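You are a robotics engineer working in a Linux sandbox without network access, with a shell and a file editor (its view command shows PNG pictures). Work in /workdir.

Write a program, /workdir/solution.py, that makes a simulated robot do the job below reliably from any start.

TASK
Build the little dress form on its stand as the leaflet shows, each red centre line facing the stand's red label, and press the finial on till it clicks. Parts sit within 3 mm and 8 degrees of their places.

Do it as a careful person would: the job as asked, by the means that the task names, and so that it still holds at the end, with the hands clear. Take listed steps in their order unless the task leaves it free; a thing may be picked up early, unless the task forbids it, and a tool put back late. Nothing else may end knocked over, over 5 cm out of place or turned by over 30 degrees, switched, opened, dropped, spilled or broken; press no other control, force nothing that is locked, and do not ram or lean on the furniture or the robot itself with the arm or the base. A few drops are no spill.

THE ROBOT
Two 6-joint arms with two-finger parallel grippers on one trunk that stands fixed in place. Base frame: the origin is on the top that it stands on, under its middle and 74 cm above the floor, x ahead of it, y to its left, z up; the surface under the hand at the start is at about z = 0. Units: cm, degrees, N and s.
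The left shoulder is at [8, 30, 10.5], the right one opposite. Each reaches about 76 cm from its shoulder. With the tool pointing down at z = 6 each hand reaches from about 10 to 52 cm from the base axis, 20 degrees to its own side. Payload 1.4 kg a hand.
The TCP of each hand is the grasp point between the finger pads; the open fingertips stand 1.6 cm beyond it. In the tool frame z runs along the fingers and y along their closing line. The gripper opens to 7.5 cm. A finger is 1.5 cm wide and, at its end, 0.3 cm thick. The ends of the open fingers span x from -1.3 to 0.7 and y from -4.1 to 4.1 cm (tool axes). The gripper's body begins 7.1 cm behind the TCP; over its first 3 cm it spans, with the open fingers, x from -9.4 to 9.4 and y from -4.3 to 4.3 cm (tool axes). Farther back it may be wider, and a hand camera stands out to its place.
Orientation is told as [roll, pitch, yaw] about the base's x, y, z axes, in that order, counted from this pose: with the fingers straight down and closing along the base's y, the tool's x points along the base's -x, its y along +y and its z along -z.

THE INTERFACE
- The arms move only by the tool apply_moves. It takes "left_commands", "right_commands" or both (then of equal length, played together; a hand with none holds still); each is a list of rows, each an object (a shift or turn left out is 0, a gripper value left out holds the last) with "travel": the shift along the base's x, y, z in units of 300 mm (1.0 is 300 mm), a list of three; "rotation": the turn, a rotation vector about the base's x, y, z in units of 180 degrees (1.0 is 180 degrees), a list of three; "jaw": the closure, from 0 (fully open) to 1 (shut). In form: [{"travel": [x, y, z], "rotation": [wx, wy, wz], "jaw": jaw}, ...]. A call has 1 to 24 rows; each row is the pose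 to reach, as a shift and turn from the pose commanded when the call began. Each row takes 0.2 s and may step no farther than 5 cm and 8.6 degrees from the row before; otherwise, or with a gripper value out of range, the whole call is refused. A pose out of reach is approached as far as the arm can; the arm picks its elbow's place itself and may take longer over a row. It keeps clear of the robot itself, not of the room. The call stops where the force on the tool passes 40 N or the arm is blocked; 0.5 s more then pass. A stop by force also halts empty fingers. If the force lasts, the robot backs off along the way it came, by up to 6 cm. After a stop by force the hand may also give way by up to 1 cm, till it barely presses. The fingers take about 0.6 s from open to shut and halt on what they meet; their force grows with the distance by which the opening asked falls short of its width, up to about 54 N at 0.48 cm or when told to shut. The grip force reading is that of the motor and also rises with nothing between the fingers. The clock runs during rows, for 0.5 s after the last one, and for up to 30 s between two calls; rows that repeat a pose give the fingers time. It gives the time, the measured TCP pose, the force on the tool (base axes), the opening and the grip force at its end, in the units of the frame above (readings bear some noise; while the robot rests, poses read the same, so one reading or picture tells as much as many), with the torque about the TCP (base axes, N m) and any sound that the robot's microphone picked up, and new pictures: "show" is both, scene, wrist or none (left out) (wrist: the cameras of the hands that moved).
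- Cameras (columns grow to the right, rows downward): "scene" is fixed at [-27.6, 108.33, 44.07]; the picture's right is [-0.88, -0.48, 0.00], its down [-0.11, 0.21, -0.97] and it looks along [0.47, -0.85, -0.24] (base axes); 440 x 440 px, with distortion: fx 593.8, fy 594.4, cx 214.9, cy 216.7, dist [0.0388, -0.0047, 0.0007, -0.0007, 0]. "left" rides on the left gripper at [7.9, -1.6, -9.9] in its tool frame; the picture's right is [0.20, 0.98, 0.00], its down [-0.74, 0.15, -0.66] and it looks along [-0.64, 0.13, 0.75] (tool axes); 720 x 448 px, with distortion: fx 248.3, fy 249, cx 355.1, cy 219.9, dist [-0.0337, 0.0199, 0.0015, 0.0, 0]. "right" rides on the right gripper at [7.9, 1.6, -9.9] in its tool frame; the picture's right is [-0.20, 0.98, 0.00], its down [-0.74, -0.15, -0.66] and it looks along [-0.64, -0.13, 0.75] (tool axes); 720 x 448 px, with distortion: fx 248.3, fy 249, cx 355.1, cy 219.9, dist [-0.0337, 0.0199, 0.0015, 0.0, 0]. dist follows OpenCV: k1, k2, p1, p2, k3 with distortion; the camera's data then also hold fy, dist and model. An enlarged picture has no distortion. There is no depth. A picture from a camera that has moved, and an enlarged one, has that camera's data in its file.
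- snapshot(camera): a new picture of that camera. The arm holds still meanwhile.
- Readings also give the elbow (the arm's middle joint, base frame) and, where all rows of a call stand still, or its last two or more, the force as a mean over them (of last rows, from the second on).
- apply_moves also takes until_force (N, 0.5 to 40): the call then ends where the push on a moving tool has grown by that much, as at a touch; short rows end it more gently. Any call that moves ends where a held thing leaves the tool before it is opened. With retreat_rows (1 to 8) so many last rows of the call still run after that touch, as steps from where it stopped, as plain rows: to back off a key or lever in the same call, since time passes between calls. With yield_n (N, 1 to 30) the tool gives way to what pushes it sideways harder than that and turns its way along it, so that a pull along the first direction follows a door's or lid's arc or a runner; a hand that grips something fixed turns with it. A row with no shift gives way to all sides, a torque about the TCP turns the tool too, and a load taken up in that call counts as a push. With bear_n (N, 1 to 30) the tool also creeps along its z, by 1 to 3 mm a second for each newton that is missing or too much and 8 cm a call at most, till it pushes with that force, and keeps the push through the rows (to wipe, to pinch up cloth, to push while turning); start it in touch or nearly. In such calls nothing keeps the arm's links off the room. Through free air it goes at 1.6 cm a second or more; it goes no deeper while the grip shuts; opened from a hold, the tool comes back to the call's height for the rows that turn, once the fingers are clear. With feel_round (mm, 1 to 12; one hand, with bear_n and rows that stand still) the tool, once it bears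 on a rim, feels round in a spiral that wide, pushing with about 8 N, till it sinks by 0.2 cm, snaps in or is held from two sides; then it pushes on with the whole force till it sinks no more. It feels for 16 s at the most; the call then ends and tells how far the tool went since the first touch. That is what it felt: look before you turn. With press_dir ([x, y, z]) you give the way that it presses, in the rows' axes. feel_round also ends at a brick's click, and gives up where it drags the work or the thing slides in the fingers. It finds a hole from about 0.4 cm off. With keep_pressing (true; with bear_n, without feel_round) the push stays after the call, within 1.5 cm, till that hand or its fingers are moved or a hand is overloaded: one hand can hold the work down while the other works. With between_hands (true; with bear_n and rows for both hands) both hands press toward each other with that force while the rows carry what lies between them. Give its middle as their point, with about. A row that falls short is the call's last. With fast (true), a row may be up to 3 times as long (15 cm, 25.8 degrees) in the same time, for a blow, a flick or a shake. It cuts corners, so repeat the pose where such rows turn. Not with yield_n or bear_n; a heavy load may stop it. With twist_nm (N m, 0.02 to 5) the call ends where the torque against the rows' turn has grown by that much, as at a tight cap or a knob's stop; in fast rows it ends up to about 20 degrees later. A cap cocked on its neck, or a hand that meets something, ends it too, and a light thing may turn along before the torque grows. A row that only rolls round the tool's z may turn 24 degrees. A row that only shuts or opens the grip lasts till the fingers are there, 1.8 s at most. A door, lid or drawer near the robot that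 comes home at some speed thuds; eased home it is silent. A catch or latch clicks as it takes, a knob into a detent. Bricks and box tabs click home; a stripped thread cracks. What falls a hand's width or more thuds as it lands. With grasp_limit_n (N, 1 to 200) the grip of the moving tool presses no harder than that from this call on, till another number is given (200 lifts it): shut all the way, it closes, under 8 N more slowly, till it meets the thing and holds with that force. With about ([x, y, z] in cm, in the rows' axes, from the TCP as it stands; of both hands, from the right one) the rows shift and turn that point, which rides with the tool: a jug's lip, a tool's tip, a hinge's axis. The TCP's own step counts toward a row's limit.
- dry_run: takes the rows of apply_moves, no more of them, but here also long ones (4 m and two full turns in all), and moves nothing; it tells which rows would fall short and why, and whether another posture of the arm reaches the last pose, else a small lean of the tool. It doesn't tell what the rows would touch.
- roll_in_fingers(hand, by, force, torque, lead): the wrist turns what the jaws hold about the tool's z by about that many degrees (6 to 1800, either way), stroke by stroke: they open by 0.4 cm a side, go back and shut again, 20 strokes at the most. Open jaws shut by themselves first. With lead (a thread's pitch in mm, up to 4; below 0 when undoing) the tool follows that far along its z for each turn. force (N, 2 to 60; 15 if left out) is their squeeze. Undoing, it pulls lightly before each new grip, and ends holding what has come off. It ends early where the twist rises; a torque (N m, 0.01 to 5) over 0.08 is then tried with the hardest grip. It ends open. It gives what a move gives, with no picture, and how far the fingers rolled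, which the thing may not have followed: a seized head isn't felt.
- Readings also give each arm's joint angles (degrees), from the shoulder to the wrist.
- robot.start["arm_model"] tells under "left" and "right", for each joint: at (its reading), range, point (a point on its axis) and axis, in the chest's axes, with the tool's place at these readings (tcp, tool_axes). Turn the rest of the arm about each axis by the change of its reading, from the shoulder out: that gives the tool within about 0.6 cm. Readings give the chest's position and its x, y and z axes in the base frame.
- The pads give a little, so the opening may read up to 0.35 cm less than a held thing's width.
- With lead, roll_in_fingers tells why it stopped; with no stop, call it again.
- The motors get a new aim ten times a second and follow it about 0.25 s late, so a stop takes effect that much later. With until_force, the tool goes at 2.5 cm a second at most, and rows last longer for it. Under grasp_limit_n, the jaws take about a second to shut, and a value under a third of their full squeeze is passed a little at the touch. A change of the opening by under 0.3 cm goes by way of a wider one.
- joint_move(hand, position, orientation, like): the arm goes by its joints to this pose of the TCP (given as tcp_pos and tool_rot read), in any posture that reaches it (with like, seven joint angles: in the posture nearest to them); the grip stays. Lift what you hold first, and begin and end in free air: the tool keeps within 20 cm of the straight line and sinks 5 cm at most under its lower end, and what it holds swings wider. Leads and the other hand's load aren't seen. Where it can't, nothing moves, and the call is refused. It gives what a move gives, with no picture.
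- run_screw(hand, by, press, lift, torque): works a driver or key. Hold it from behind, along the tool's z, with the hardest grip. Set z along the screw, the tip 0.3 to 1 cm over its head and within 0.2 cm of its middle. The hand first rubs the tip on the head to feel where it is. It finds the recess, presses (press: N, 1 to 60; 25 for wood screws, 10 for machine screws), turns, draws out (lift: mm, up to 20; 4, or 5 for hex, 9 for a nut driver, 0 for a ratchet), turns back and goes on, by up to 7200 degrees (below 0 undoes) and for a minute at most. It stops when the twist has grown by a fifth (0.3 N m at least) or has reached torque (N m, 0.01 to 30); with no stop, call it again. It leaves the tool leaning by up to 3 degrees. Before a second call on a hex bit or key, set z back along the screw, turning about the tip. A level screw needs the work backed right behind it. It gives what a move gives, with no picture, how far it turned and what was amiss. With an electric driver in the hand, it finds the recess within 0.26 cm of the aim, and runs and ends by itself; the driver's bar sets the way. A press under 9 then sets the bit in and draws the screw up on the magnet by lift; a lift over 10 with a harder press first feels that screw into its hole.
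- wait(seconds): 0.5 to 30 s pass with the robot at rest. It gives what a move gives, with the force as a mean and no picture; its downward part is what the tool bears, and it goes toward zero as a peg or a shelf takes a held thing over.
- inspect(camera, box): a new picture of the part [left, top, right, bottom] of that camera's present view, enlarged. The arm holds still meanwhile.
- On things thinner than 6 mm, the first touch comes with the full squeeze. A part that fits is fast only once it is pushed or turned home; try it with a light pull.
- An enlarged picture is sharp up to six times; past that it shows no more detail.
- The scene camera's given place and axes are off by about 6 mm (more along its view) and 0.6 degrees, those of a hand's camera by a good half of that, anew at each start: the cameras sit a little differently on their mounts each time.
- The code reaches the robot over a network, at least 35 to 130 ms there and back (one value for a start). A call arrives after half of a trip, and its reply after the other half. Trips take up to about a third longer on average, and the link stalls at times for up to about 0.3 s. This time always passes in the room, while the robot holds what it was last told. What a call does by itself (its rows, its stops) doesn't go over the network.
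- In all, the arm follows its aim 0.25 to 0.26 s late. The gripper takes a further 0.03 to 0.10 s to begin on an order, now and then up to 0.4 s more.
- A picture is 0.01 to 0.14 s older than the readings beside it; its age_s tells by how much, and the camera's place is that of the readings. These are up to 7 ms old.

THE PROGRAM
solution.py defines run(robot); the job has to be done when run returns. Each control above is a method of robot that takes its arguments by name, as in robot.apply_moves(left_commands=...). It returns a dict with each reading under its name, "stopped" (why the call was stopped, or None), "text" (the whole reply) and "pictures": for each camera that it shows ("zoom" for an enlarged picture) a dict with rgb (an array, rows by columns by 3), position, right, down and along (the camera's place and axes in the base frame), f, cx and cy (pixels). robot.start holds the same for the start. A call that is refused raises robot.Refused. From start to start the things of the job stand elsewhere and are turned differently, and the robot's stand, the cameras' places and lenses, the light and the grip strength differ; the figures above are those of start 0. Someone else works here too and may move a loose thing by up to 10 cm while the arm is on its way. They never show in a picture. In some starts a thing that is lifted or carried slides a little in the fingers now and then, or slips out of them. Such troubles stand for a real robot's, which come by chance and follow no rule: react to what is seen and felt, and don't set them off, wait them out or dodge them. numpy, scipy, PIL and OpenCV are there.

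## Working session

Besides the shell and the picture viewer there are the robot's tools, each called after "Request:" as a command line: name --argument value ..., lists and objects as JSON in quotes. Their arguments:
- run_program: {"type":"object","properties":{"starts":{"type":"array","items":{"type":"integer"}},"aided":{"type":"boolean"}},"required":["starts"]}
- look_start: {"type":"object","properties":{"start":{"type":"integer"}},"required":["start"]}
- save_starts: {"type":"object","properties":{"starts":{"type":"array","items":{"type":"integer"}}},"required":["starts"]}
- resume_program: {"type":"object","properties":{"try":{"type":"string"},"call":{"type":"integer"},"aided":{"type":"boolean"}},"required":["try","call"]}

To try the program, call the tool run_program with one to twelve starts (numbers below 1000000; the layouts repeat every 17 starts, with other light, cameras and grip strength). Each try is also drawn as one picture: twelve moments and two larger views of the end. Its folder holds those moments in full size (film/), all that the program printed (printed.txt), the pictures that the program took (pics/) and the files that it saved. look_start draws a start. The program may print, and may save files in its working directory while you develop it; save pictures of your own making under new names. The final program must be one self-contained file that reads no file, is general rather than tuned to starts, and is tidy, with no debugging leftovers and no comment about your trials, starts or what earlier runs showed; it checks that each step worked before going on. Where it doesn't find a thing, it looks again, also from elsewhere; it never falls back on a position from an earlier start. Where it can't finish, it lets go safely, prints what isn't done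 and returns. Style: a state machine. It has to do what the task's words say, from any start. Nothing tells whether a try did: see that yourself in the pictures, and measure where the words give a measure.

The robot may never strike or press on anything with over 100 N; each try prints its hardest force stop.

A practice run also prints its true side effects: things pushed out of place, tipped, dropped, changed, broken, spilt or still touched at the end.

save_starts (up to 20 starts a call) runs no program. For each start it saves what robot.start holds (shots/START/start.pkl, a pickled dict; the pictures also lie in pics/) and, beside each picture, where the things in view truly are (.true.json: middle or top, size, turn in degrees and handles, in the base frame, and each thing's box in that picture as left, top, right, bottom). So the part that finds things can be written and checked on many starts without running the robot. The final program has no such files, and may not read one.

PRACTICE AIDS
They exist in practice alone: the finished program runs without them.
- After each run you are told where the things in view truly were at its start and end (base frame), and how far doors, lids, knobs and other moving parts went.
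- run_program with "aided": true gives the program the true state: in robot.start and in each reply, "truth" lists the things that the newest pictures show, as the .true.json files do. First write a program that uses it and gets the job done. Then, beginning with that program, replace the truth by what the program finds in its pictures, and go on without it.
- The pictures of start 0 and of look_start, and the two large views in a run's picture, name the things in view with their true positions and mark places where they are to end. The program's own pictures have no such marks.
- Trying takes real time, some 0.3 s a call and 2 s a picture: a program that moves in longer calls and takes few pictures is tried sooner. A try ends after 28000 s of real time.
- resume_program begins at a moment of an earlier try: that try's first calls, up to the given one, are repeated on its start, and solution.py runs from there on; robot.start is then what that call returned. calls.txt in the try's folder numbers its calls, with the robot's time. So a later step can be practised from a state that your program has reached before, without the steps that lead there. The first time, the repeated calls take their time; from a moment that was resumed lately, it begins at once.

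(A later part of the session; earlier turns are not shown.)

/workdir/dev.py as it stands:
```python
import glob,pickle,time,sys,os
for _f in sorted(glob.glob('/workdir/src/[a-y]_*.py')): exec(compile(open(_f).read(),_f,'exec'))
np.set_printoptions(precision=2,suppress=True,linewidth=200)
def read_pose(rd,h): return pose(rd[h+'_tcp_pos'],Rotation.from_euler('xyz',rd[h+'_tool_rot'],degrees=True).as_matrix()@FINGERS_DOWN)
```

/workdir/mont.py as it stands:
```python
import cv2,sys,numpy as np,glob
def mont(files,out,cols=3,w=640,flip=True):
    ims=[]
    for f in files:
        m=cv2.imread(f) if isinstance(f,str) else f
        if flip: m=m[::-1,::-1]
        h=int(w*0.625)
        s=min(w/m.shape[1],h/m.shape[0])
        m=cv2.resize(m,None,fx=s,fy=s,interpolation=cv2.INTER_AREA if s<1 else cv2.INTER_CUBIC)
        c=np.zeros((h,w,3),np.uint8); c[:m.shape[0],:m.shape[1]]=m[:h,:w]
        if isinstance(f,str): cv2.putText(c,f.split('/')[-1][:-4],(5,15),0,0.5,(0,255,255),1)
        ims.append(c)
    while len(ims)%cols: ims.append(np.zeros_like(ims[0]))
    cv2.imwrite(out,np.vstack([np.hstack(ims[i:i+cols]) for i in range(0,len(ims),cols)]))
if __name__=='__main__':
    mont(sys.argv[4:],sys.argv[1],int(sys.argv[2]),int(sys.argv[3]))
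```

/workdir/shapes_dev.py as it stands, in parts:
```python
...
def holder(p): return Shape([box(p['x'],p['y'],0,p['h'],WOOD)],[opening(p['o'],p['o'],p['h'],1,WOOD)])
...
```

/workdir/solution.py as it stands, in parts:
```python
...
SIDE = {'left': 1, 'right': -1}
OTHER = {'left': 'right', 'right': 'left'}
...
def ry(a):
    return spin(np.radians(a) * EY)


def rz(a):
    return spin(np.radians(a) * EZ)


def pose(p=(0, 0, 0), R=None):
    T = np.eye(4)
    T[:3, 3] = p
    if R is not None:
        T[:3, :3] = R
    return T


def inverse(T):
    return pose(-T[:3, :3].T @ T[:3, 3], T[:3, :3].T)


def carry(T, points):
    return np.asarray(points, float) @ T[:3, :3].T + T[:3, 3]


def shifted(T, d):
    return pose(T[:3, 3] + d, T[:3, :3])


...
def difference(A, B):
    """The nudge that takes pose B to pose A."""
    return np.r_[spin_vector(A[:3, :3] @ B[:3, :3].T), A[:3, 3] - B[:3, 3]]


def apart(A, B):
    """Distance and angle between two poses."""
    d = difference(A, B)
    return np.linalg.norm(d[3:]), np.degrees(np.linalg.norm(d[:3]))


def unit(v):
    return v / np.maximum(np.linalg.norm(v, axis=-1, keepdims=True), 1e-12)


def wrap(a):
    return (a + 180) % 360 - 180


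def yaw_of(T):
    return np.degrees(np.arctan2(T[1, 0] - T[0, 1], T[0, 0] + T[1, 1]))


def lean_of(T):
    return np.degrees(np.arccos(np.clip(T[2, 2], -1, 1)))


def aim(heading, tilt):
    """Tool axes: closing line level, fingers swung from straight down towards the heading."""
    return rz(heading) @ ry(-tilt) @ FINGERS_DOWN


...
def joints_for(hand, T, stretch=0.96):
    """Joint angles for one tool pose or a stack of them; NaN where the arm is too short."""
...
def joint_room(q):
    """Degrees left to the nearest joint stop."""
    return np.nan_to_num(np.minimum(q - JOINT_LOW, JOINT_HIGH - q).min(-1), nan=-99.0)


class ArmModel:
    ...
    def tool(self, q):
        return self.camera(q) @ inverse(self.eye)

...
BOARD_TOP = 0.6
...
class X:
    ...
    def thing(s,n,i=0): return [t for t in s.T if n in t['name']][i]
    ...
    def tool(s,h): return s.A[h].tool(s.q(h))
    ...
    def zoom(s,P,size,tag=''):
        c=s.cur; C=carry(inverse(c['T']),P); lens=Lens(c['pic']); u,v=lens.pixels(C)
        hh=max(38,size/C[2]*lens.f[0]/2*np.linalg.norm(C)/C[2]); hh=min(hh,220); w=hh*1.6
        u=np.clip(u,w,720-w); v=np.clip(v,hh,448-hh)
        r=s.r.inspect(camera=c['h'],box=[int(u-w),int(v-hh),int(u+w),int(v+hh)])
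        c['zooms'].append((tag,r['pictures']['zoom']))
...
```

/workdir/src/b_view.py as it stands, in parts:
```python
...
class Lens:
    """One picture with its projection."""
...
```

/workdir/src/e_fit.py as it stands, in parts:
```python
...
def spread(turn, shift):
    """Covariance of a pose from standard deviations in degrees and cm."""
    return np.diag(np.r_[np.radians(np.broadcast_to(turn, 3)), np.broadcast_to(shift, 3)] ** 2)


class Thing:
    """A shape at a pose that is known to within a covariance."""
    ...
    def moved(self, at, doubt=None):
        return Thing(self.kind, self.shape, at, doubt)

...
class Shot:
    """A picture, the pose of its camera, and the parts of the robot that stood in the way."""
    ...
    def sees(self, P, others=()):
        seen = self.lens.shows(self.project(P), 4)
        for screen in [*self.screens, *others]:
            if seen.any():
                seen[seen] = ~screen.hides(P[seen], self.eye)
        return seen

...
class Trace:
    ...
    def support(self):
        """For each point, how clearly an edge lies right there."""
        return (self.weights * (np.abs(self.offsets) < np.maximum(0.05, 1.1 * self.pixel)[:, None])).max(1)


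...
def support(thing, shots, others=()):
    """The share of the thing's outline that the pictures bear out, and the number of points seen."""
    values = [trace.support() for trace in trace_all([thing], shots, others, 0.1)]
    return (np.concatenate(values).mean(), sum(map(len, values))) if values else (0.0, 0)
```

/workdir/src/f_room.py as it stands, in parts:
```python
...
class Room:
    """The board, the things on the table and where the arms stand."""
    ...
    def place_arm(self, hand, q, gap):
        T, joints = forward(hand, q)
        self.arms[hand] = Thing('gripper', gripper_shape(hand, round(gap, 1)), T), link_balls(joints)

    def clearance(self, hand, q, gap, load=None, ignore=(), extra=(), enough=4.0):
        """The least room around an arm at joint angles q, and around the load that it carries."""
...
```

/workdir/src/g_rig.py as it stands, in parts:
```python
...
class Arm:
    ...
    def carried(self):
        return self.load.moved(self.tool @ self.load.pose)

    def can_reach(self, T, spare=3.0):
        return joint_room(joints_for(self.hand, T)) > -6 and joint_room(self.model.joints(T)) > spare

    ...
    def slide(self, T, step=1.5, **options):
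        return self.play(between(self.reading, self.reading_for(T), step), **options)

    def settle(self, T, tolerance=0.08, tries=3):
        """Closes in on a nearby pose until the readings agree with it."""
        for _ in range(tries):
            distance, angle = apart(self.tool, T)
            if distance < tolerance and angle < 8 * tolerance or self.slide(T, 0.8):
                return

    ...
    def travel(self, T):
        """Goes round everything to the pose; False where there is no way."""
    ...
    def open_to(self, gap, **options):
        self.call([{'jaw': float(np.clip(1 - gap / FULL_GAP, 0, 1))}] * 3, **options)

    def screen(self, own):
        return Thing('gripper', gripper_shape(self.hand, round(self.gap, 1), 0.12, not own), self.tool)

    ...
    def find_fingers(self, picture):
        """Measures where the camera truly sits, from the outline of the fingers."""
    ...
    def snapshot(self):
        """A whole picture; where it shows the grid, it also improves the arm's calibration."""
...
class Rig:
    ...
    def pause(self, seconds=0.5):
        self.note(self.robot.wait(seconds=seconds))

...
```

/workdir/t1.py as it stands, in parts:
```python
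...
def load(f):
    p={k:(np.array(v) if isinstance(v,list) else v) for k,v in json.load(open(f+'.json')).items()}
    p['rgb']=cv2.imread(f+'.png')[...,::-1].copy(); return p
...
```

```bash
cd /workdir && cat > src/h_plan.py <<'E'

# ---------------------------------------------------------------- choosing grips and viewpoints

SQUARE, ROUND = range(0, 360, 90), range(0, 360, 15)

# Where the fingers may take a part: from which height up to which, and the headings in the part's frame.
HOLDS = {
    'pole': (7.2, 9.5, SQUARE), 'cage': (1.5, 2.95, (0, 180)), 'hip': (5.74, 6.78, SQUARE), 'waist': (3.35, 4.39, SQUARE),
    'bust': (7.33, 8.4, SQUARE), 'arm': (3.9, 6.0, (0, 165, 180, 195)), 'neck': (0.9, 2.4, ROUND),
    'plate': (0.1, 0.8, ROUND), 'finial': (1.2, 2.6, ROUND),
}


class Joint:
    """How a part sits on another: its seat there, the height over the seat at which it enters, and its mouth."""

    def __init__(self, kind, base, seat, entry, mouth=(0, 0, 0), turns=(0,), play=0.04):
        self.kind, self.base, self.seat, self.entry = kind, base, seat, entry
        self.mouth, self.turns, self.play = np.array(mouth, float), turns, play
        self.hover = entry + 1.8 + (2.3 if kind == 'cage' else 0)

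    def seats(self, base):
        return [base.pose @ self.seat @ pose(R=rz(turn)) for turn in self.turns]

    def nearest_seat(self, base, at):
        seat = base.pose @ self.seat
        turn = yaw_of(inverse(seat) @ at)
        if self.turns is not ROUND:
            turn = min(self.turns, key=lambda option: abs(wrap(option - turn)))
        return seat @ pose(R=rz(turn))

    def offset(self, base, at):
        """How far the mouth is off sideways and over its seat, and by what angle the part is off."""
        seat = self.nearest_seat(base, at)
        miss = carry(inverse(seat) @ at, self.mouth) - self.mouth
        return np.hypot(*miss[:2]), miss[2], apart(at, seat)[1]


STEPS = [
    Joint('pole', 'stand', pose([0, 0, 1.0]), 2.95, turns=SQUARE),
    Joint('cage', 'pole', pose([0, 0, 4.52]), 2.82, (0, 0, 2.26), (0, 180)),
    Joint('hip', 'pole', pose([0, 0, 7.47]), 2.13),
    Joint('waist', 'hip', pose([0, 0, 5.6]), 1.18),
    Joint('bust', 'waist', pose([0, 0, 3.21]), 1.18),
    Joint('arm', 'bust', pose([6.38, 0, -0.6]), 1.17, (-1.7, 0, 4.63)),
    Joint('arm', 'bust', pose([-6.38, 0, -0.6], rz(180)), 1.17, (-1.7, 0, 4.63)),
    Joint('neck', 'bust', pose([0, 0, 7.22]), 1.18),
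    Joint('plate', 'neck', pose([0, 0, 2.41]), 1.47, turns=ROUND),
    Joint('finial', 'neck', pose([0, 0, 3.21]), 0.67, turns=ROUND),
]


@functools.lru_cache(maxsize=None)
def grips(kind):
    """Tool poses in the part's frame that hold it, with the part's width there and what speaks against each."""
    low, high, headings = HOLDS[kind]
    pad = np.array([(x, 0, z) for z in np.arange(1.6, -3, -0.1) for x in np.arange(FINGER_FRONT, -0.56 - 0.9 * (1.6 - z), -0.115)])
    skin = SHAPES[kind].skin
    level = skin[(skin[:, 2] > low) & (skin[:, 2] < high + 0.05)]
    found = []
    for heading, tilt in itertools.product(headings, range(-10, 61, 5)):
        R = aim(heading, tilt)
        touch = pad @ R.T
        lowest = touch[:, 2].min()
        centre = touch[touch[:, 2] < lowest + high - low].mean(0)
        at = pose([-centre[0], -centre[1], low - lowest], R)
        near = level[np.abs(level @ rz(heading)[:, 0]) < 1.25]
        found.append((at, 2 * np.abs(near @ R[:, 1]).max(), abs(tilt - 10) / 40))
    return [np.array(column) for column in zip(*found)]


def lifted(T, height):
    raised = T.copy()
    raised[..., 2, 3] += height
    return raised


def opening_for(width):
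    return min(FULL_GAP, width + 2.2)


def strain(arm, poses):
    """A rough cost of working at each of the poses; infinite where they are out of reach."""
    q = joints_for(arm.hand, poses) - arm.model.errors[:6]
    spare = joint_room(q)
    cost = np.maximum(0, 12 - spare) / 6 + np.maximum(0, 50 - q[..., 2]) / 20 + np.abs(q[..., 4] - 90) / 90
    return np.where(spare > 2, cost, np.inf)


class Leg:
    """One pick and place."""

    def __init__(self, arm, grip, width, goal, final):
        self.arm, self.grip, self.width, self.goal, self.final = arm, grip, width, goal, final


class Planner:
    def __init__(self, rig):
        self.rig, self.room = rig, rig.room

    def is_clear(self, arm, T, gap, margin=WORK_MARGIN, alone=True, **details):
        """Whether the arm reaches a pose with room to spare; alone, the other arm is taken to make way."""
        if not arm.can_reach(T):
            return False
        arms = self.room.arms
        self.room.arms = {} if alone else arms
        room = self.room.clearance(arm.hand, joints_for(arm.hand, T), gap, **details)
        self.room.arms = arms
        return room > margin

    @staticmethod
    def rise(part):
        """How far the hand goes up over a part that stands on the table."""
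        return max(3.5, SHAPES[part.kind].skin[:, 2].max() - HOLDS[part.kind][0] + 1.7)

    def can_handle(self, arm, part, at, grip, width, rise):
        """Whether the open hand can come straight down on the part, were it at that pose."""
        return all(self.is_clear(arm, lifted(at @ grip, h), opening_for(width), ignore=[part]) for h in (0, rise / 2, rise))

    def next_leg(self, part, joint, base, shunned=()):
        """The best way to bring the part to its seat, or to a place on the board from where that can be done."""
        poses, widths, dislike = grips(part.kind)
        rise, seats = self.rise(part), np.array(joint.seats(base))
        arms = list(self.rig.arms.values())

        def cost(at, height):
            work = at[..., None, :, :] @ poses
            return np.stack([np.maximum(strain(arm, work), strain(arm, lifted(work, height))) for arm in arms], -2)

        @functools.cache
        def works(where, a, g):
            at, height = places[where]
            return self.can_handle(arms[a], part, at, poses[g], widths[g], height)

        def cheapest(costs, names, limit):
            for index in np.argsort(costs, axis=None)[:limit]:
                a, g = np.unravel_index(index, costs.shape)
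                if np.isfinite(costs[a, g]) and all(works(name, a, g) for name in names):
                    return a, g
            return None

        def seated(costs, name, limit):
            both = costs + placing
            for index in np.argsort(both, axis=None)[:limit]:
                s, a, g = np.unravel_index(index, both.shape)
                if np.isfinite(both[s, a, g]) and works(name, a, g) and works(('seat', s), a, g):
                    return s, a, g
            return None

        places = {'here': (part.pose, rise), **{('seat', s): (seat, joint.hover) for s, seat in enumerate(seats)}}
        picking, placing = cost(part.pose, rise) + dislike, 2 * cost(seats, joint.hover)
        for arm, grip in shunned:
            picking[arms.index(arm), [apart(grip, other)[1] < 12 for other in poses]] += 6
        direct = seated(picking, 'here', 400)
        if direct:
            s, a, g = direct
            return Leg(arms[a], poses[g], widths[g], seats[s], True)
        stops = np.array([pose([*spot, BOARD_TOP], rz(yaw)) for spot in self.free_spots(part) for yaw in range(0, 360, 20)])
        resting = np.concatenate([cost(stops[i:i + 36], rise) for i in range(0, len(stops), 36)])
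        onward = np.minimum((resting + placing.min(0) + dislike).min((1, 2)), 30)
        total = (resting + picking).min((1, 2)) + onward + np.linalg.norm(stops[:, :2, 3] - base.pose[:2, 3], axis=1) / 30
        fallback = None
        for i in np.argsort(total)[:60]:
            places[i] = stops[i], rise
            first = cheapest(resting[i] + picking, ('here', i), 150)
            if first:
                leg = Leg(arms[first[0]], poses[first[1]], widths[first[1]], stops[i], False)
                if seated(resting[i] + dislike, i, 30):
                    return leg
                fallback = fallback or leg
        return fallback

    def free_spots(self, part, count=24):
        """Places on the board with the most room round them."""
        grid = np.array([(x, y, 0) for x in np.arange(-14, 13, 4.0) for y in np.arange(-28, 29, 4.0)])
        spots = carry(self.room.board, grid)
        points = np.concatenate([carry(thing.pose, thing.shape.skin[::4]) for thing in self.room.things if thing is not part])
        room = cdist(spots[:, :2], points[:, :2]).min(1) - np.linalg.norm(part.shape.skin[:, :2], axis=1).max()
        best = np.argsort(-np.minimum(room, 5) + np.linalg.norm(grid, axis=1) / 40)[:count]
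        return spots[best[room[best] > 1.0], :2]

    @staticmethod
    def views_of(arm, target, distances, tilts=(5, 20, 35, 50, 65), angles=(28, 12)):
        """Tool poses from which the camera has the target in the free part of its picture."""
        turns = np.array([aim(heading, tilt) for heading in range(-180, 180, 15) for tilt in tilts])
        poses = []
        for distance, angle in itertools.product(distances, np.radians(angles)):
            seen = carry(arm.model.eye, distance * np.array([0, -np.sin(angle), np.cos(angle)]))
            T = np.tile(np.eye(4), (len(turns), 1, 1))
            T[:, :3, :3], T[:, :3, 3] = turns, target - turns @ seen
            poses.append(T)
        return np.concatenate(poses)

    def viewpoint(self, arm, points, other_eye=None, holder=None, works=(), elevation=30, subjects=()):
        """A pose from which the arm sees the points well, across the other camera's view and clear of the holder."""
        target = points.mean(0)
        poses = self.views_of(arm, target, (19, 22, 26, 31, 38))
        rays = (poses @ arm.model.eye)[:, :3, 3] - target
        cost = strain(arm, poses) / 2 + np.linalg.norm(rays, axis=1) / 10
        cost += np.abs(np.degrees(np.arcsin(unit(rays)[:, 2])) - elevation) / 25
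        if other_eye is not None:
            cost += 4 * (unit(rays[:, :2]) @ unit((other_eye - target)[:2])) ** 2
        screens = [thing for thing in self.room.things if thing not in subjects]
        screens += [holder.screen(False).moved(T) for T in works[:1]]
        best, least = None, np.inf
        for i in np.argsort(cost)[:300]:
            if cost[i] >= least:
                break
            if not self.is_clear(arm, poses[i], arm.gap, TRAVEL_MARGIN + 0.4) or not self.spares(arm, poses[i], holder, works):
                continue
            shot = Shot(arm.anchor[0], poses[i] @ arm.model.eye, None, [arm.screen(True).moved(poses[i])])
            total = cost[i] + 8 * (1 - shot.sees(points, screens).mean())
            if total < least:
                best, least = poses[i], total
        return best

    def spares(self, arm, T, holder, works):
        """Whether the arm at T leaves the holder room at each of its poses."""
        empty = Room()
        empty.board = self.room.board
        empty.place_arm(arm.hand, joints_for(arm.hand, T), arm.gap)
        return all(empty.clearance(holder.hand, joints_for(holder.hand, work, 9), holder.gap, holder.load) > 1.0
                   for work in works)
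E
cat > xlib.py <<'E'
import pickle,time
np.set_printoptions(precision=2,suppress=True,linewidth=200)
NAMES=dict(hip='hip',waist='waist',bust='bust',neck='neck s',arm='arm',plate='plate',finial='finial',pole='pole',stand='small form',cage='cage')
def kind_of(t):
    for k,n in NAMES.items():
        if n in t['name']: return k
def truth_pose(kind,t):
    off=dict(arm=[.33,0,0],hip=[0,-.13,0],bust=[0,.22,0]).get(kind,[0,0,0])
    return pose(np.r_[t['centre'][:2],max(t['foot_top_z'][0],.6) if t['foot_top_z'][0]>.3 else 0]+rz(t['yaw'])@off,rz(t['yaw']))
LOG=[]
def keep(tag,things,shots,others=()):
    LOG.append(dict(tag=tag,things=[(t.kind,t.pose,t.doubt) for t in things],others=[(t.kind,t.pose) for t in others],
      shots=[dict(pic=dict(rgb=cv2.imencode('.png',s.lens.rgb)[1],f=s.lens.f[0],fy=s.lens.f[1],cx=s.lens.centre[0],cy=s.lens.centre[1],dist=s.lens.distortion),T=s.pose,doubt=s.doubt,grey=s.grey,screens=[(x.pose,x.shape.key) for x in s.screens]) for s in shots]))
_gs=gripper_shape
def gripper_shape(*a):
    s=_gs(*a); s.key=a; return s
def dump(): pickle.dump(LOG,open('log.pkl','wb'))
def PARK(h): return pose([22,SIDE[h]*47,24],aim(SIDE[h]*20,30))
def aided_start(robot):
    rig=Rig(robot); T=robot.start['truth']; room=rig.room
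    room.board=pose([t['centre'][:2]+[0] for t in T if 'board' in t['name']][0])
    for t in T:
        k=kind_of(t)
        if k: room.things.append(Thing(k,SHAPES[k],truth_pose(k,t),spread([.01,.01,2],[.15,.15,.01])))
        if k=='pole': room.things.append(Thing('holder',SHAPES['holder'],truth_pose(k,t),spread([.01,.01,2],[.15,.15,.01])))
    y=room.board[1,3]
    for h,a in rig.arms.items():
        print(h,a.find_fingers(robot.start['pictures'][h]),difference(a.model.eye,a.model.mount)[3:])
        a.grey=-.15; a.snapshot(); a.slide(lifted(a.tool@pose(R=ry(20)),5),3); a.travel(PARK(h))
    for h,a in rig.arms.items():
        sg=SIDE[h]
        for p,hd,t in (([32,y+sg*14,17],-sg*20,16),([27,y+sg*10,24],-sg*60,32),([36,y+sg*12,16],-sg*110,16),([28,y+sg*8,18],sg*10,25)):
            G=pose(p,aim(hd,t))
            if a.can_reach(G): a.travel(G); a.snapshot()
        print(h,len(a.model.sightings),a.model.errors)
        a.travel(PARK(h))
    return rig
def tr(rig,kind): return [(t['centre'],t['yaw'],t['tilt'],t['foot_top_z']) for t in rig.readings['truth'] if kind_of(t)==kind]
def show(T): return '%s yaw %.1f lean %.1f'%(T[:3,3],yaw_of(T),lean_of(T))
def pick(rig,P,part,leg):
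    a=leg.arm; rise=P.rise(part)
    a.open_to(opening_for(leg.width)); assert a.travel(lifted(part.pose@leg.grip,rise)); rig.pause()
    s=a.snapshot(); z=a.zoom(carry(part.pose,part.shape.skin))
    part.doubt=spread([.05,.05,3] if part.kind!='pole' else [1,1,3],[.3,.3,.02]); keep('pre',[part],[s,z],[t for t in rig.room.things if t is not part])
    fit([part],[z],rig.room.things); print(' pre',part.kind,show(part.pose),support(part,[z],rig.room.things),tr(rig,part.kind))
    G=a.tool@inverse(z.pose@inverse(a.model.eye))@part.pose@leg.grip
    a.slide(lifted(G,1.2)); a.settle(lifted(G,1.2),.1); a.slide(G,.6); a.settle(G,.06)
    print(' at',difference(a.tool,G)[3:],rig.readings[a.hand+'_force'])
    a.open_to(0); print(' gap',a.gap,leg.width,rig.readings[a.hand+'_grasp_force'],rig.readings[a.hand+'_force'])
    rig.room.things.remove(part); a.load=part.moved(inverse(leg.grip)); a.slide(lifted(a.tool,rise),1.0)
    print(' lifted gap',a.gap,rig.readings[a.hand+'_force'])
E
cat > e3.py <<'E'
def run(robot):
    try: body(robot)
    finally: dump()
def body(robot):
    rig=aided_start(robot); P=Planner(rig); room=rig.room
    for kind in ['pole','finial','plate','neck','waist','hip','bust','cage','arm']:
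        part=[t for t in room.things if t.kind==kind][-1]; home=part.pose
        poses,widths,dis=grips(kind); best=None
        for a in rig.arms.values():
            c=np.maximum(strain(a,part.pose@poses),strain(a,lifted(part.pose@poses,P.rise(part))))+dis
            for g in np.argsort(c)[:30]:
                if np.isfinite(c[g]) and P.can_handle(a,part,part.pose,poses[g],widths[g],P.rise(part)):
                    if best is None or c[g]<best[0]: best=(c[g],Leg(a,poses[g],widths[g],None,False))
                    break
        leg=best[1]; a=leg.arm; o=rig.arms[OTHER[a.hand]]; sg=SIDE[a.hand]; print(kind,a.hand,show(leg.grip))
        pick(rig,P,part,leg); home=part.pose
        up=a.tool
        for hd,tl,ohd,otl in ((-sg*45,30,sg*60,50),(-sg*60,85,sg*70,60),(-sg*20,80,sg*45,70)):
            G=pose([30,0,24],aim(hd,tl)); G=shifted(G,np.array([32,sg*2,22 if tl<50 else 27])-carry(G@a.load.pose,part.shape.middle))
            if not a.can_reach(G): print('no reach',hd,tl); continue
            o.travel(PARK(o.hand)); 
            if not a.travel(G): print('no way'); continue
            held=a.carried(); pts=carry(held.pose,held.shape.skin[::5]); room.things.append(held)
            V=P.viewpoint(o,pts,None if tl>50 else carry(G,a.model.eye[:3,3]),a,[G],0 if tl>50 else 15,[held])
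            ok=V is not None and o.travel(V); room.things.remove(held)
            if not ok: print('no view'); continue
            rig.pause(); a.snapshot(); o.snapshot(); Z=[a.zoom(pts),o.zoom(pts)]
            held=a.carried(); held.doubt=spread(3,.25); fit([held],Z); keep('held',[held],Z)
            new=inverse(Z[0].pose@inverse(a.model.eye))@held.pose; d=difference(new,a.load.pose); a.load.pose=new
            print('  held',np.degrees(d[:3]),d[3:],support(held,Z),a.gap)
            if tl>50:
                m=np.array([-1.7,0,5]) if kind=='arm' else np.zeros(3)
                keep('under',[held],[o.zoom(carry(held.pose,m+np.array([[1.6,0,0],[-1.6,0,0],[0,1,0],[0,-1,0],[0,0,1.]])))])
        o.travel(PARK(o.hand)); G=home@inverse(a.load.pose)
        assert a.travel(lifted(G,P.rise(part))); a.settle(lifted(G,2.6),.04,5); print(' down',a.slide(lifted(G,-.1),.5,until_force=15),rig.readings[a.hand+'_force'],difference(a.tool,G)[3:])
        a.open_to(opening_for(leg.width)); a.load=None; a.slide(lifted(a.tool,P.rise(part))); room.things.append(part); a.snapshot(); print(' left',tr(rig,kind))
        a.travel(PARK(a.hand))
E
cat > mk.sh <<'E'
#!/bin/bash
cat src/[a-y]_*.py xlib.py $1 > solution.py
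E
./mk.sh e3.py; python3 -c "
import solution as s
for k in s.HOLDS: p,w,d=s.grips(k); print(k,len(p),w.min(),w.max(),p[2][:3,3],p[10][:3,3])"
```

```text
pole 60 0.95 0.9500000000000002 [-0.53 -0.    8.8 ] [-0.36 -0.    8.81]
cage 30 5.4 5.4 [-0.31 -0.    3.1 ] [-0.57 -0.    3.11]
hip 60 1.16 2.36 [-0.2  -0.    7.34] [-0.63 -0.    7.35]
waist 60 1.16 2.36 [-0.2  -0.    4.95] [-0.63 -0.    4.96]
bust 60 0.88 1.3400000000000003 [-0.2  -0.    8.93] [-0.62 -0.    8.94]
arm 60 2.633811778653405 2.7034420654263327 [-0.47 -0.    5.5 ] [-0.42 -0.    5.51]
neck 360 2.5987422183375557 2.7051526374773607 [-0.31 -0.    2.5 ] [-0.56 -0.    2.51]
plate 360 2.9781118567863976 3.0 [-0.1 -0.   1.7] [-0.64 -0.    1.71]
finial 360 2.225338828035287 2.3038402820066226 [-0.28 -0.    2.8 ] [-0.56 -0.    2.81]
```

Request:
run_program --starts '[3]' --aided true

```text
start 3: the program crashed; ended at 0 s after 1 calls; force stops 0; side effects: none; picture: runs/009_start3/film.png
truly, at the start (base frame, cm): square form pole middle [45.6, 21.0, 5.4], turned -90.0 degrees; skirt cage middle [18.7, 39.1, 2.1], turned 54.0 degrees; hip section middle [49.1, -18.9, 4.0], turned 121.0 degrees; waist section middle [32.0, 26.5, 2.8], turned -129.0 degrees; bust section middle [40.6, 35.7, 4.8], turned -89.0 degrees; neck section middle [48.8, 11.7, 2.5], turned 19.0 degrees; form arm middle [27.0, -29.8, 3.6], turned 24.0 degrees; form arm middle [35.4, 17.4, 4.2], turned -65.0 degrees; neck plate middle [41.1, -2.2, 1.0], turned -103.0 degrees; wooden finial middle [39.0, -8.3, 2.1], turned 45.0 degrees; blue project board middle [35.6, 8.0, 1.4], turned -90.0 degrees; small form stand middle [31.6, 8.0, 2.6], turned -90.0 degrees; dress form leaflet middle [65.4, 8.0, 13.3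], turned -90.0 degrees
truly, at the end (base frame, cm): square form pole middle [45.6, 21.0, 5.4], turned -90.0 degrees; skirt cage middle [18.7, 39.1, 2.1], turned 54.0 degrees; hip section middle [49.1, -18.9, 4.0], turned 121.0 degrees; waist section middle [32.0, 26.5, 2.8], turned -129.0 degrees; bust section middle [40.6, 35.7, 4.8], turned -89.0 degrees; neck section middle [48.8, 11.7, 2.5], turned 19.0 degrees; form arm middle [27.0, -29.8, 3.6], turned 24.0 degrees; form arm middle [35.4, 17.4, 4.2], turned -65.0 degrees; neck plate middle [41.1, -2.2, 1.0], turned -103.0 degrees; wooden finial middle [39.0, -8.3, 2.1], turned 45.0 degrees; blue project board middle [35.6, 8.0, 1.4], turned -90.0 degrees; small form stand middle [31.6, 8.0, 2.6], turned -90.0 degrees; dress form leaflet middle [65.4, 8.0, 13.3], turned -90.0 degrees
left True [ 0.34 -0.15 -0.06]
Traceback (most recent call last):
  File "solution.py", line 1431, in run
    try: body(robot)
         ~~~~^^^^^^^
  File "solution.py", line 1434, in body
    rig=aided_start(robot); P=Planner(rig); room=rig.room
  File "solution.py", line 1407, in aided_start
    a.grey=-.15; a.snapshot(); a.slide(lifted(a.tool@pose(R=ry(20)),5),3); a.travel(PARK(h))
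                               ~~~~~~~^^^^^^^^^^^^^^^^^^^^^^^^^^^^^^^^^^^
  File "solution.py", line 1047, in slide
    return self.play(between(self.reading, self.reading_for(T), step), **options)
                                           ~~~~~~~~~~~~~~~~^^^
  File "solution.py", line 1030, in reading_for
    raise Trouble('a pose is out of reach')
<run_path>.Trouble: a pose is out of reach
```

```bash
cd /workdir && sed -i 's/a.tool@pose(R=ry(20))/a.tool@pose(R=ry(-20))/' xlib.py && ./mk.sh e3.py
```

```text
(no output)
```

Request:
run_program --starts '[3]' --aided true

```text
start 3: the program ran to its end; ended at 755 s after 491 calls; force stops 0; side effects: none; picture: runs/010_start3/film.png
truly, at the start (base frame, cm): square form pole middle [45.6, 21.0, 5.4], turned -90.0 degrees; skirt cage middle [18.7, 39.1, 2.1], turned 54.0 degrees; hip section middle [49.1, -18.9, 4.0], turned 121.0 degrees; waist section middle [32.0, 26.5, 2.8], turned -129.0 degrees; bust section middle [40.6, 35.7, 4.8], turned -89.0 degrees; neck section middle [48.8, 11.7, 2.5], turned 19.0 degrees; form arm middle [27.0, -29.8, 3.6], turned 24.0 degrees; form arm middle [35.4, 17.4, 4.2], turned -65.0 degrees; neck plate middle [41.1, -2.2, 1.0], turned -103.0 degrees; wooden finial middle [39.0, -8.3, 2.1], turned 45.0 degrees; blue project board middle [35.6, 8.0, 1.4], turned -90.0 degrees; small form stand middle [31.6, 8.0, 2.6], turned -90.0 degrees; dress form leaflet middle [65.4, 8.0, 13.3], turned -90.0 degrees
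truly, at the end (base frame, cm): square form pole middle [45.5, 21.0, 5.4], turned -89.0 degrees; skirt cage middle [18.7, 39.0, 2.1], turned 54.0 degrees; hip section middle [49.0, -18.8, 4.0], turned 121.0 degrees; waist section middle [31.9, 26.5, 2.8], turned -129.0 degrees; bust section middle [40.7, 35.6, 4.8], turned -89.0 degrees; neck section middle [48.8, 11.6, 2.5], turned 18.0 degrees; form arm middle [27.0, -29.8, 3.6], turned 24.0 degrees; form arm middle [35.5, 17.5, 4.2], turned -65.0 degrees; neck plate middle [41.1, -2.1, 1.0], turned -102.0 degrees; wooden finial middle [38.9, -8.4, 2.1], turned 44.0 degrees
0.2 [-1.1, -1.1, -0.5]
 lifted gap 2.31 [-1.8, -0.2, -2.1]
  held [0.05 0.43 0.14] [ 0.18 -0.01  0.07] (np.float64(0.7651136194682837), 986) 2.31
  held [-0.01 -0.12 -0.08] [-0.01 -0.    0.02] (np.float64(0.8619621802051781), 821) 2.31
  held [-0.04  0.02 -0.14] [ 0.01 -0.   -0.  ] (np.float64(0.8545096298789054), 820) 2.31
 down None [2.3, -0.2, 1.2] [-0.1   0.06  0.08]
 left [([49.0, -18.8, 4.0], 121.0, 0, [0.6, 7.4])]
bust left [-0.   -0.29  9.01] yaw 90.0 lean 170.0
 pre bust [41.02 35.72  0.61] yaw -88.5 lean 0.0 (np.float64(0.7588794451848653), 694) [([40.6, 35.7, 4.8], -88.0, 0, [0.6, 9.0])]
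 at [-0.03  0.03 -0.01] [0.7, 0.5, 1.8]
 gap 1.33 1.34 50.2 [0.2, -0.8, 3.6]
 lifted gap 1.33 [-2.5, -0.7, -2.4]
  held [0.21 0.22 0.01] [ 0.11 -0.    0.13] (np.float64(0.6791447806739698), 1112) 1.33
  held [ 0.01  0.26 -0.01] [-0.01  0.01  0.05] (np.float64(0.7218025655088387), 1151) 1.33
  held [-0.06 -0.38  0.06] [-0.01  0.01 -0.02] (np.float64(0.6898458250328431), 1134) 1.33
 down None [1.5, 0.1, -0.1] [ 0.19 -0.1   0.15]
 left [([40.7, 35.6, 4.8], -89.0, 0, [0.6, 9.0])]
cage left [-0.28 -0.    3.17] yaw 0.0 lean 170.0
 pre cage [18.7  39.13  0.62] yaw 53.6 lean 0.0 (np.float64(0.7582154959179774), 754) [([18.7, 39.1, 2.1], 54.0, 0, [0.5, 3.6])]
 at [ 0.   -0.01  0.02] [0.8, 0.3, 0.8]
 gap 5.41 5.4 50.0 [0.7, 0.5, 1.5]
 lifted gap 5.41 [-0.1, 0.4, -0.7]
  held [ 0.27 -0.61 -0.07] [-0.09  0.02 -0.13] (np.float64(0.650032353313025), 1244) 5.41
  held [ 0.11  0.09 -0.11] [-0.02 -0.04  0.08] (np.float64(0.59598830506354), 1349) 5.41
  held [ 0.07 -0.18  0.18] [ 0.01 -0.   -0.02] (np.float64(0.5702549142485963), 1348) 5.41
 down None [0.8, 0.2, 3.4] [-0.08 -0.02 -0.01]
 left [([18.7, 39.0, 2.1], 54.0, 0, [0.5, 3.6])]
arm left [-0.43 -0.    5.58] yaw 0.0 lean 170.0
 pre arm [35.55 17.09  0.6 ] yaw -64.9 lean 0.0 (np.float64(0.969838070695632), 243) [([27.0, -29.8, 3.6], 24.0, 0, [0.0, 7.2]), ([35.4, 17.4, 4.2], -65.0, 0, [0.6, 7.8])]
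 at [-0.03  0.04 -0.21] [-3.3, 0.9, -0.8]
 gap 2.52 2.7034420654263327 50.1 [0.1, -0.6, -0.6]
 lifted gap 2.52 [0.1, -0.7, -0.9]
  held [ 0.48  0.04 -0.79] [ 0.03 -0.01 -0.23] (np.float64(0.8083296497179099), 351) 2.52
  held [-0.05  0.12 -0.14] [-0.05  0.01  0.08] (np.float64(0.9201898674707353), 410) 2.52
  held [-0.09 -0.06  0.68] [-0.    0.01 -0.  ] (np.float64(0.9143225032955572), 373) 2.52
 down None [0.2, 0.2, 0.7] [ 0.09 -0.06  0.35]
 left [([27.0, -29.8, 3.6], 24.0, 0, [0.0, 7.2]), ([35.5, 17.5, 4.2], -65.0, 0, [0.6, 7.8])]
```

```bash
cd /workdir; cat runs/010_start3/printed.txt | head -60; cat >> viz.py <<'E'
def load(run):
    L=pickle.load(open(glob.glob('/workdir/runs/%s*/log.pkl'%run)[0],'rb'))
    return L
def unpack(l):
    S=[]
    for s in l['shots']:
        pic=dict(s['pic']); pic['rgb']=cv2.imdecode(pic['rgb'],1)
        S.append(Shot(Lens(pic),s['T'],s['doubt'],[Thing('g',gripper_shape(*k),T) for T,k in s['screens']],s['grey']))
    return [Thing(k,SHAPES[k],T,d) for k,T,d in l['things']],S,[Thing(k,SHAPES[k],T) for k,T in l['others']]
E
cat > t13.py <<'E'
from viz import *
L=load('010')
ims=[unpack(l)[1][0].lens.rgb[...,::-1] for l in L if l['tag']=='under']
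print([l['things'][0][0] for l in L if l['tag']=='under'])
mont(ims,'v/a.png',4,490)
E
python3 t13.py
```

```text
left True [ 0.34 -0.15 -0.06]
right True [0.26 0.01 0.12]
left 5 [-0.09  0.64 -0.66  4.01 -0.53  1.34  0.01  0.41 -0.33 -0.53  1.44  0.18 -0.64 -0.21 -0.8   0.01  0.29 -0.15 -0.22 -0.07  0.38 -0.28]
right 4 [-0.21  0.16  0.28 -1.22 -0.56  0.37  0.01 -0.06 -0.15 -0.21 -0.21 -0.08 -0.29  0.06 -0.83 -0.03  0.25  0.11 -0.2   0.01  0.05 -0.03]
pole left [-0.   -0.46  8.88] yaw 90.0 lean 170.0
 pre pole [45.61 21.05  0.6 ] yaw -89.9 lean 0.1 (np.float64(0.8035497255861483), 218) [([45.6, 21.0, 5.4], -90.0, 0, [0.6, 10.2])]
 at [ 0.06 -0.05 -0.12] [-2.3, 0.4, -1.1]
 gap 0.92 0.9500000000000001 49.9 [-0.9, 1.7, 0.7]
 lifted gap 0.92 [-1.3, 0.7, -0.1]
  held [ 0.2  -0.08  0.98] [ 0.01  0.02 -0.13] (np.float64(0.7583561174706781), 517) 0.9
  held [-0.38 -0.07 -0.33] [-0.04  0.01  0.03] (np.float64(0.8539978314260241), 426) 0.9
  held [0.2  0.14 0.12] [-0.03 -0.    0.09] (np.float64(0.8393606275976723), 428) 0.9
 down None [1.7, -0.6, 1.1] [ 0.03 -0.02 -0.05]
 left [([45.5, 21.0, 5.4], -89.0, 0, [0.6, 10.2])]
finial right [-0.32  0.09  2.88] yaw -15.0 lean 170.0
 pre finial [39.03 -8.26  0.6 ] yaw 45.0 lean 0.0 (np.float64(0.9529588302850422), 83) [([39.0, -8.3, 2.1], 45.0, 0, [0.6, 3.6])]
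 at [-0.01 -0.08 -0.21] [2.4, 1.4, 1.0]
 gap 2.12 2.2253388280352873 50.0 [0.0, 0.4, -0.2]
 lifted gap 2.12 [-0.1, 0.3, -0.7]
  held [-0.76 -0.12  0.1 ] [-0.18 -0.   -0.19] (np.float64(0.9239661256572095), 125) 2.12
  held [-0.33 -0.45  0.04] [ 0.    0.01 -0.02] (np.float64(0.9483952057207491), 160) 2.12
  held [ 0.49 -0.07 -0.01] [ 0.   -0.01 -0.  ] (np.float64(0.9279206968952408), 169) 2.12
 down None [-0.4, -0.9, 0.3] [-0.   -0.04  0.17]
 left [([38.9, -8.4, 2.1], 44.0, 0, [0.6, 3.6])]
plate right [ 0.2  -0.12  1.78] yaw 150.0 lean 170.0
 pre plate [41.12 -2.16  0.61] yaw -103.0 lean 0.0 (np.float64(0.9030292332623865), 144) [([41.1, -2.2, 1.0], -103.0, 0, [0.6, 1.4])]
 at [ 0.11 -0.06  0.08] [-3.3, -2.7, 1.3]
 gap 2.86 3.0 50.0 [1.1, 0.6, 2.5]
 lifted gap 2.86 [-2.5, -1.9, -1.4]
  held [-0.27  0.12  0.07] [ 0.12 -0.01  0.1 ] (np.float64(0.823755240108288), 175) 2.86
  held [-0.36 -0.05  0.03] [ 0.01  0.01 -0.02] (np.float64(0.7635041024589728), 240) 2.86
  held [ 0.42 -0.03 -0.02] [-0. -0.  0.] (np.float64(0.8242226519832255), 175) 2.86
 down None [0.9, 1.2, 1.3] [-0.02  0.01  0.3 ]
 left [([41.1, -2.1, 1.0], -102.0, 0, [0.6, 1.4])]
neck left [-0.27  0.27  2.6 ] yaw -45.0 lean 165.0
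 pre neck [48.82 11.74  0.62] yaw 19.5 lean 0.0 (np.float64(0.9072581069534631), 188) [([48.8, 11.7, 2.5], 19.0, 0, [0.6, 4.5])]
 at [ 0.07  0.   -0.05] [4.0, -2.3, 0.5]
 gap 2.65 2.6802532599713547 50.1 [0.5, -1.5, 1.6]
 lifted gap 2.65 [-1.1, 0.4, -0.4]
  held [-0.16  0.06  0.43] [-0.02  0.04 -0.11] (np.float64(0.8165899606784496), 213) 2.65
  held [ 0.46 -0.17  0.47] [-0.02 -0.01  0.02] (np.float64(0.8903070295941213), 294) 2.65
  held [-0.71 -0.06 -0.89] [-0.    0.02  0.  ] (np.float64(0.866043624539548), 266) 2.65
 down None [0.8, -0.8, 0.5] [ 0.04 -0.04  0.52]
 left [([48.8, 11.6, 2.5], 18.0, 0, [0.6, 4.5])]
waist left [-0.   -0.28  5.03] yaw 90.0 lean 170.0
 pre waist [32.02 26.51  0.62] yaw -128.7 lean 0.0 (np.float64(0.9240135048011954), 453) [([32.0, 26.5, 2.8], -129.0, 0, [0.6, 5.0])]
 at [-0.05  0.02  0.02] [-2.1, 1.1, 0.7]
 gap 2.3 2.36 50.2 [-0.8, -0.3, 1.7]
 lifted gap 2.3 [-0.1, -0.2, -0.1]
  held [-0.02  0.38 -0.03] [-0.    0.02  0.05] (np.float64(0.818702396606197), 671) 2.3
  held [ 0.18 -0.12  0.02] [-0.02 -0.    0.03] (np.float64(0.9446259716022927), 758) 2.3
  held [ 0.01 -0.11  0.14] [-0.01  0.01  0.01] (np.float64(0.9042989457813116), 675) 2.3
 down None [-0.4, -0.5, 0.9] [-0.01  0.03  0.15]
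 left [([31.9, 26.5, 2.8], -129.0, 0, [0.6, 5.0])]
hip right [0.   0.35 7.44] yaw -90.0 lean 165.0
 pre hip [ 49.32 -18.75   0.59] yaw 120.6 lean 0.0 (np.float64(0.8237844439357913), 559) [([49.1, -18.9, 4.0], 121.0, 0, [0.6, 7.4])]
 at [ 0.09 -0.01  0.09] [-0.5, -0.6, 1.9]
 gap 2.31 2.36 50.2 [-1.1, -1.1, -0.5]
 lifted gap 2.31 [-1.8, -0.2, -2.1]
  held [0.05 0.43 0.14] [ 0.18 -0.01  0.07] (np.float64(0.7651136194682837), 986) 2.31
['pole', 'pole', 'finial', 'finial', 'plate', 'plate', 'neck', 'neck', 'waist', 'waist', 'hip', 'hip', 'bust', 'bust', 'cage', 'cage', 'arm', 'arm']
```

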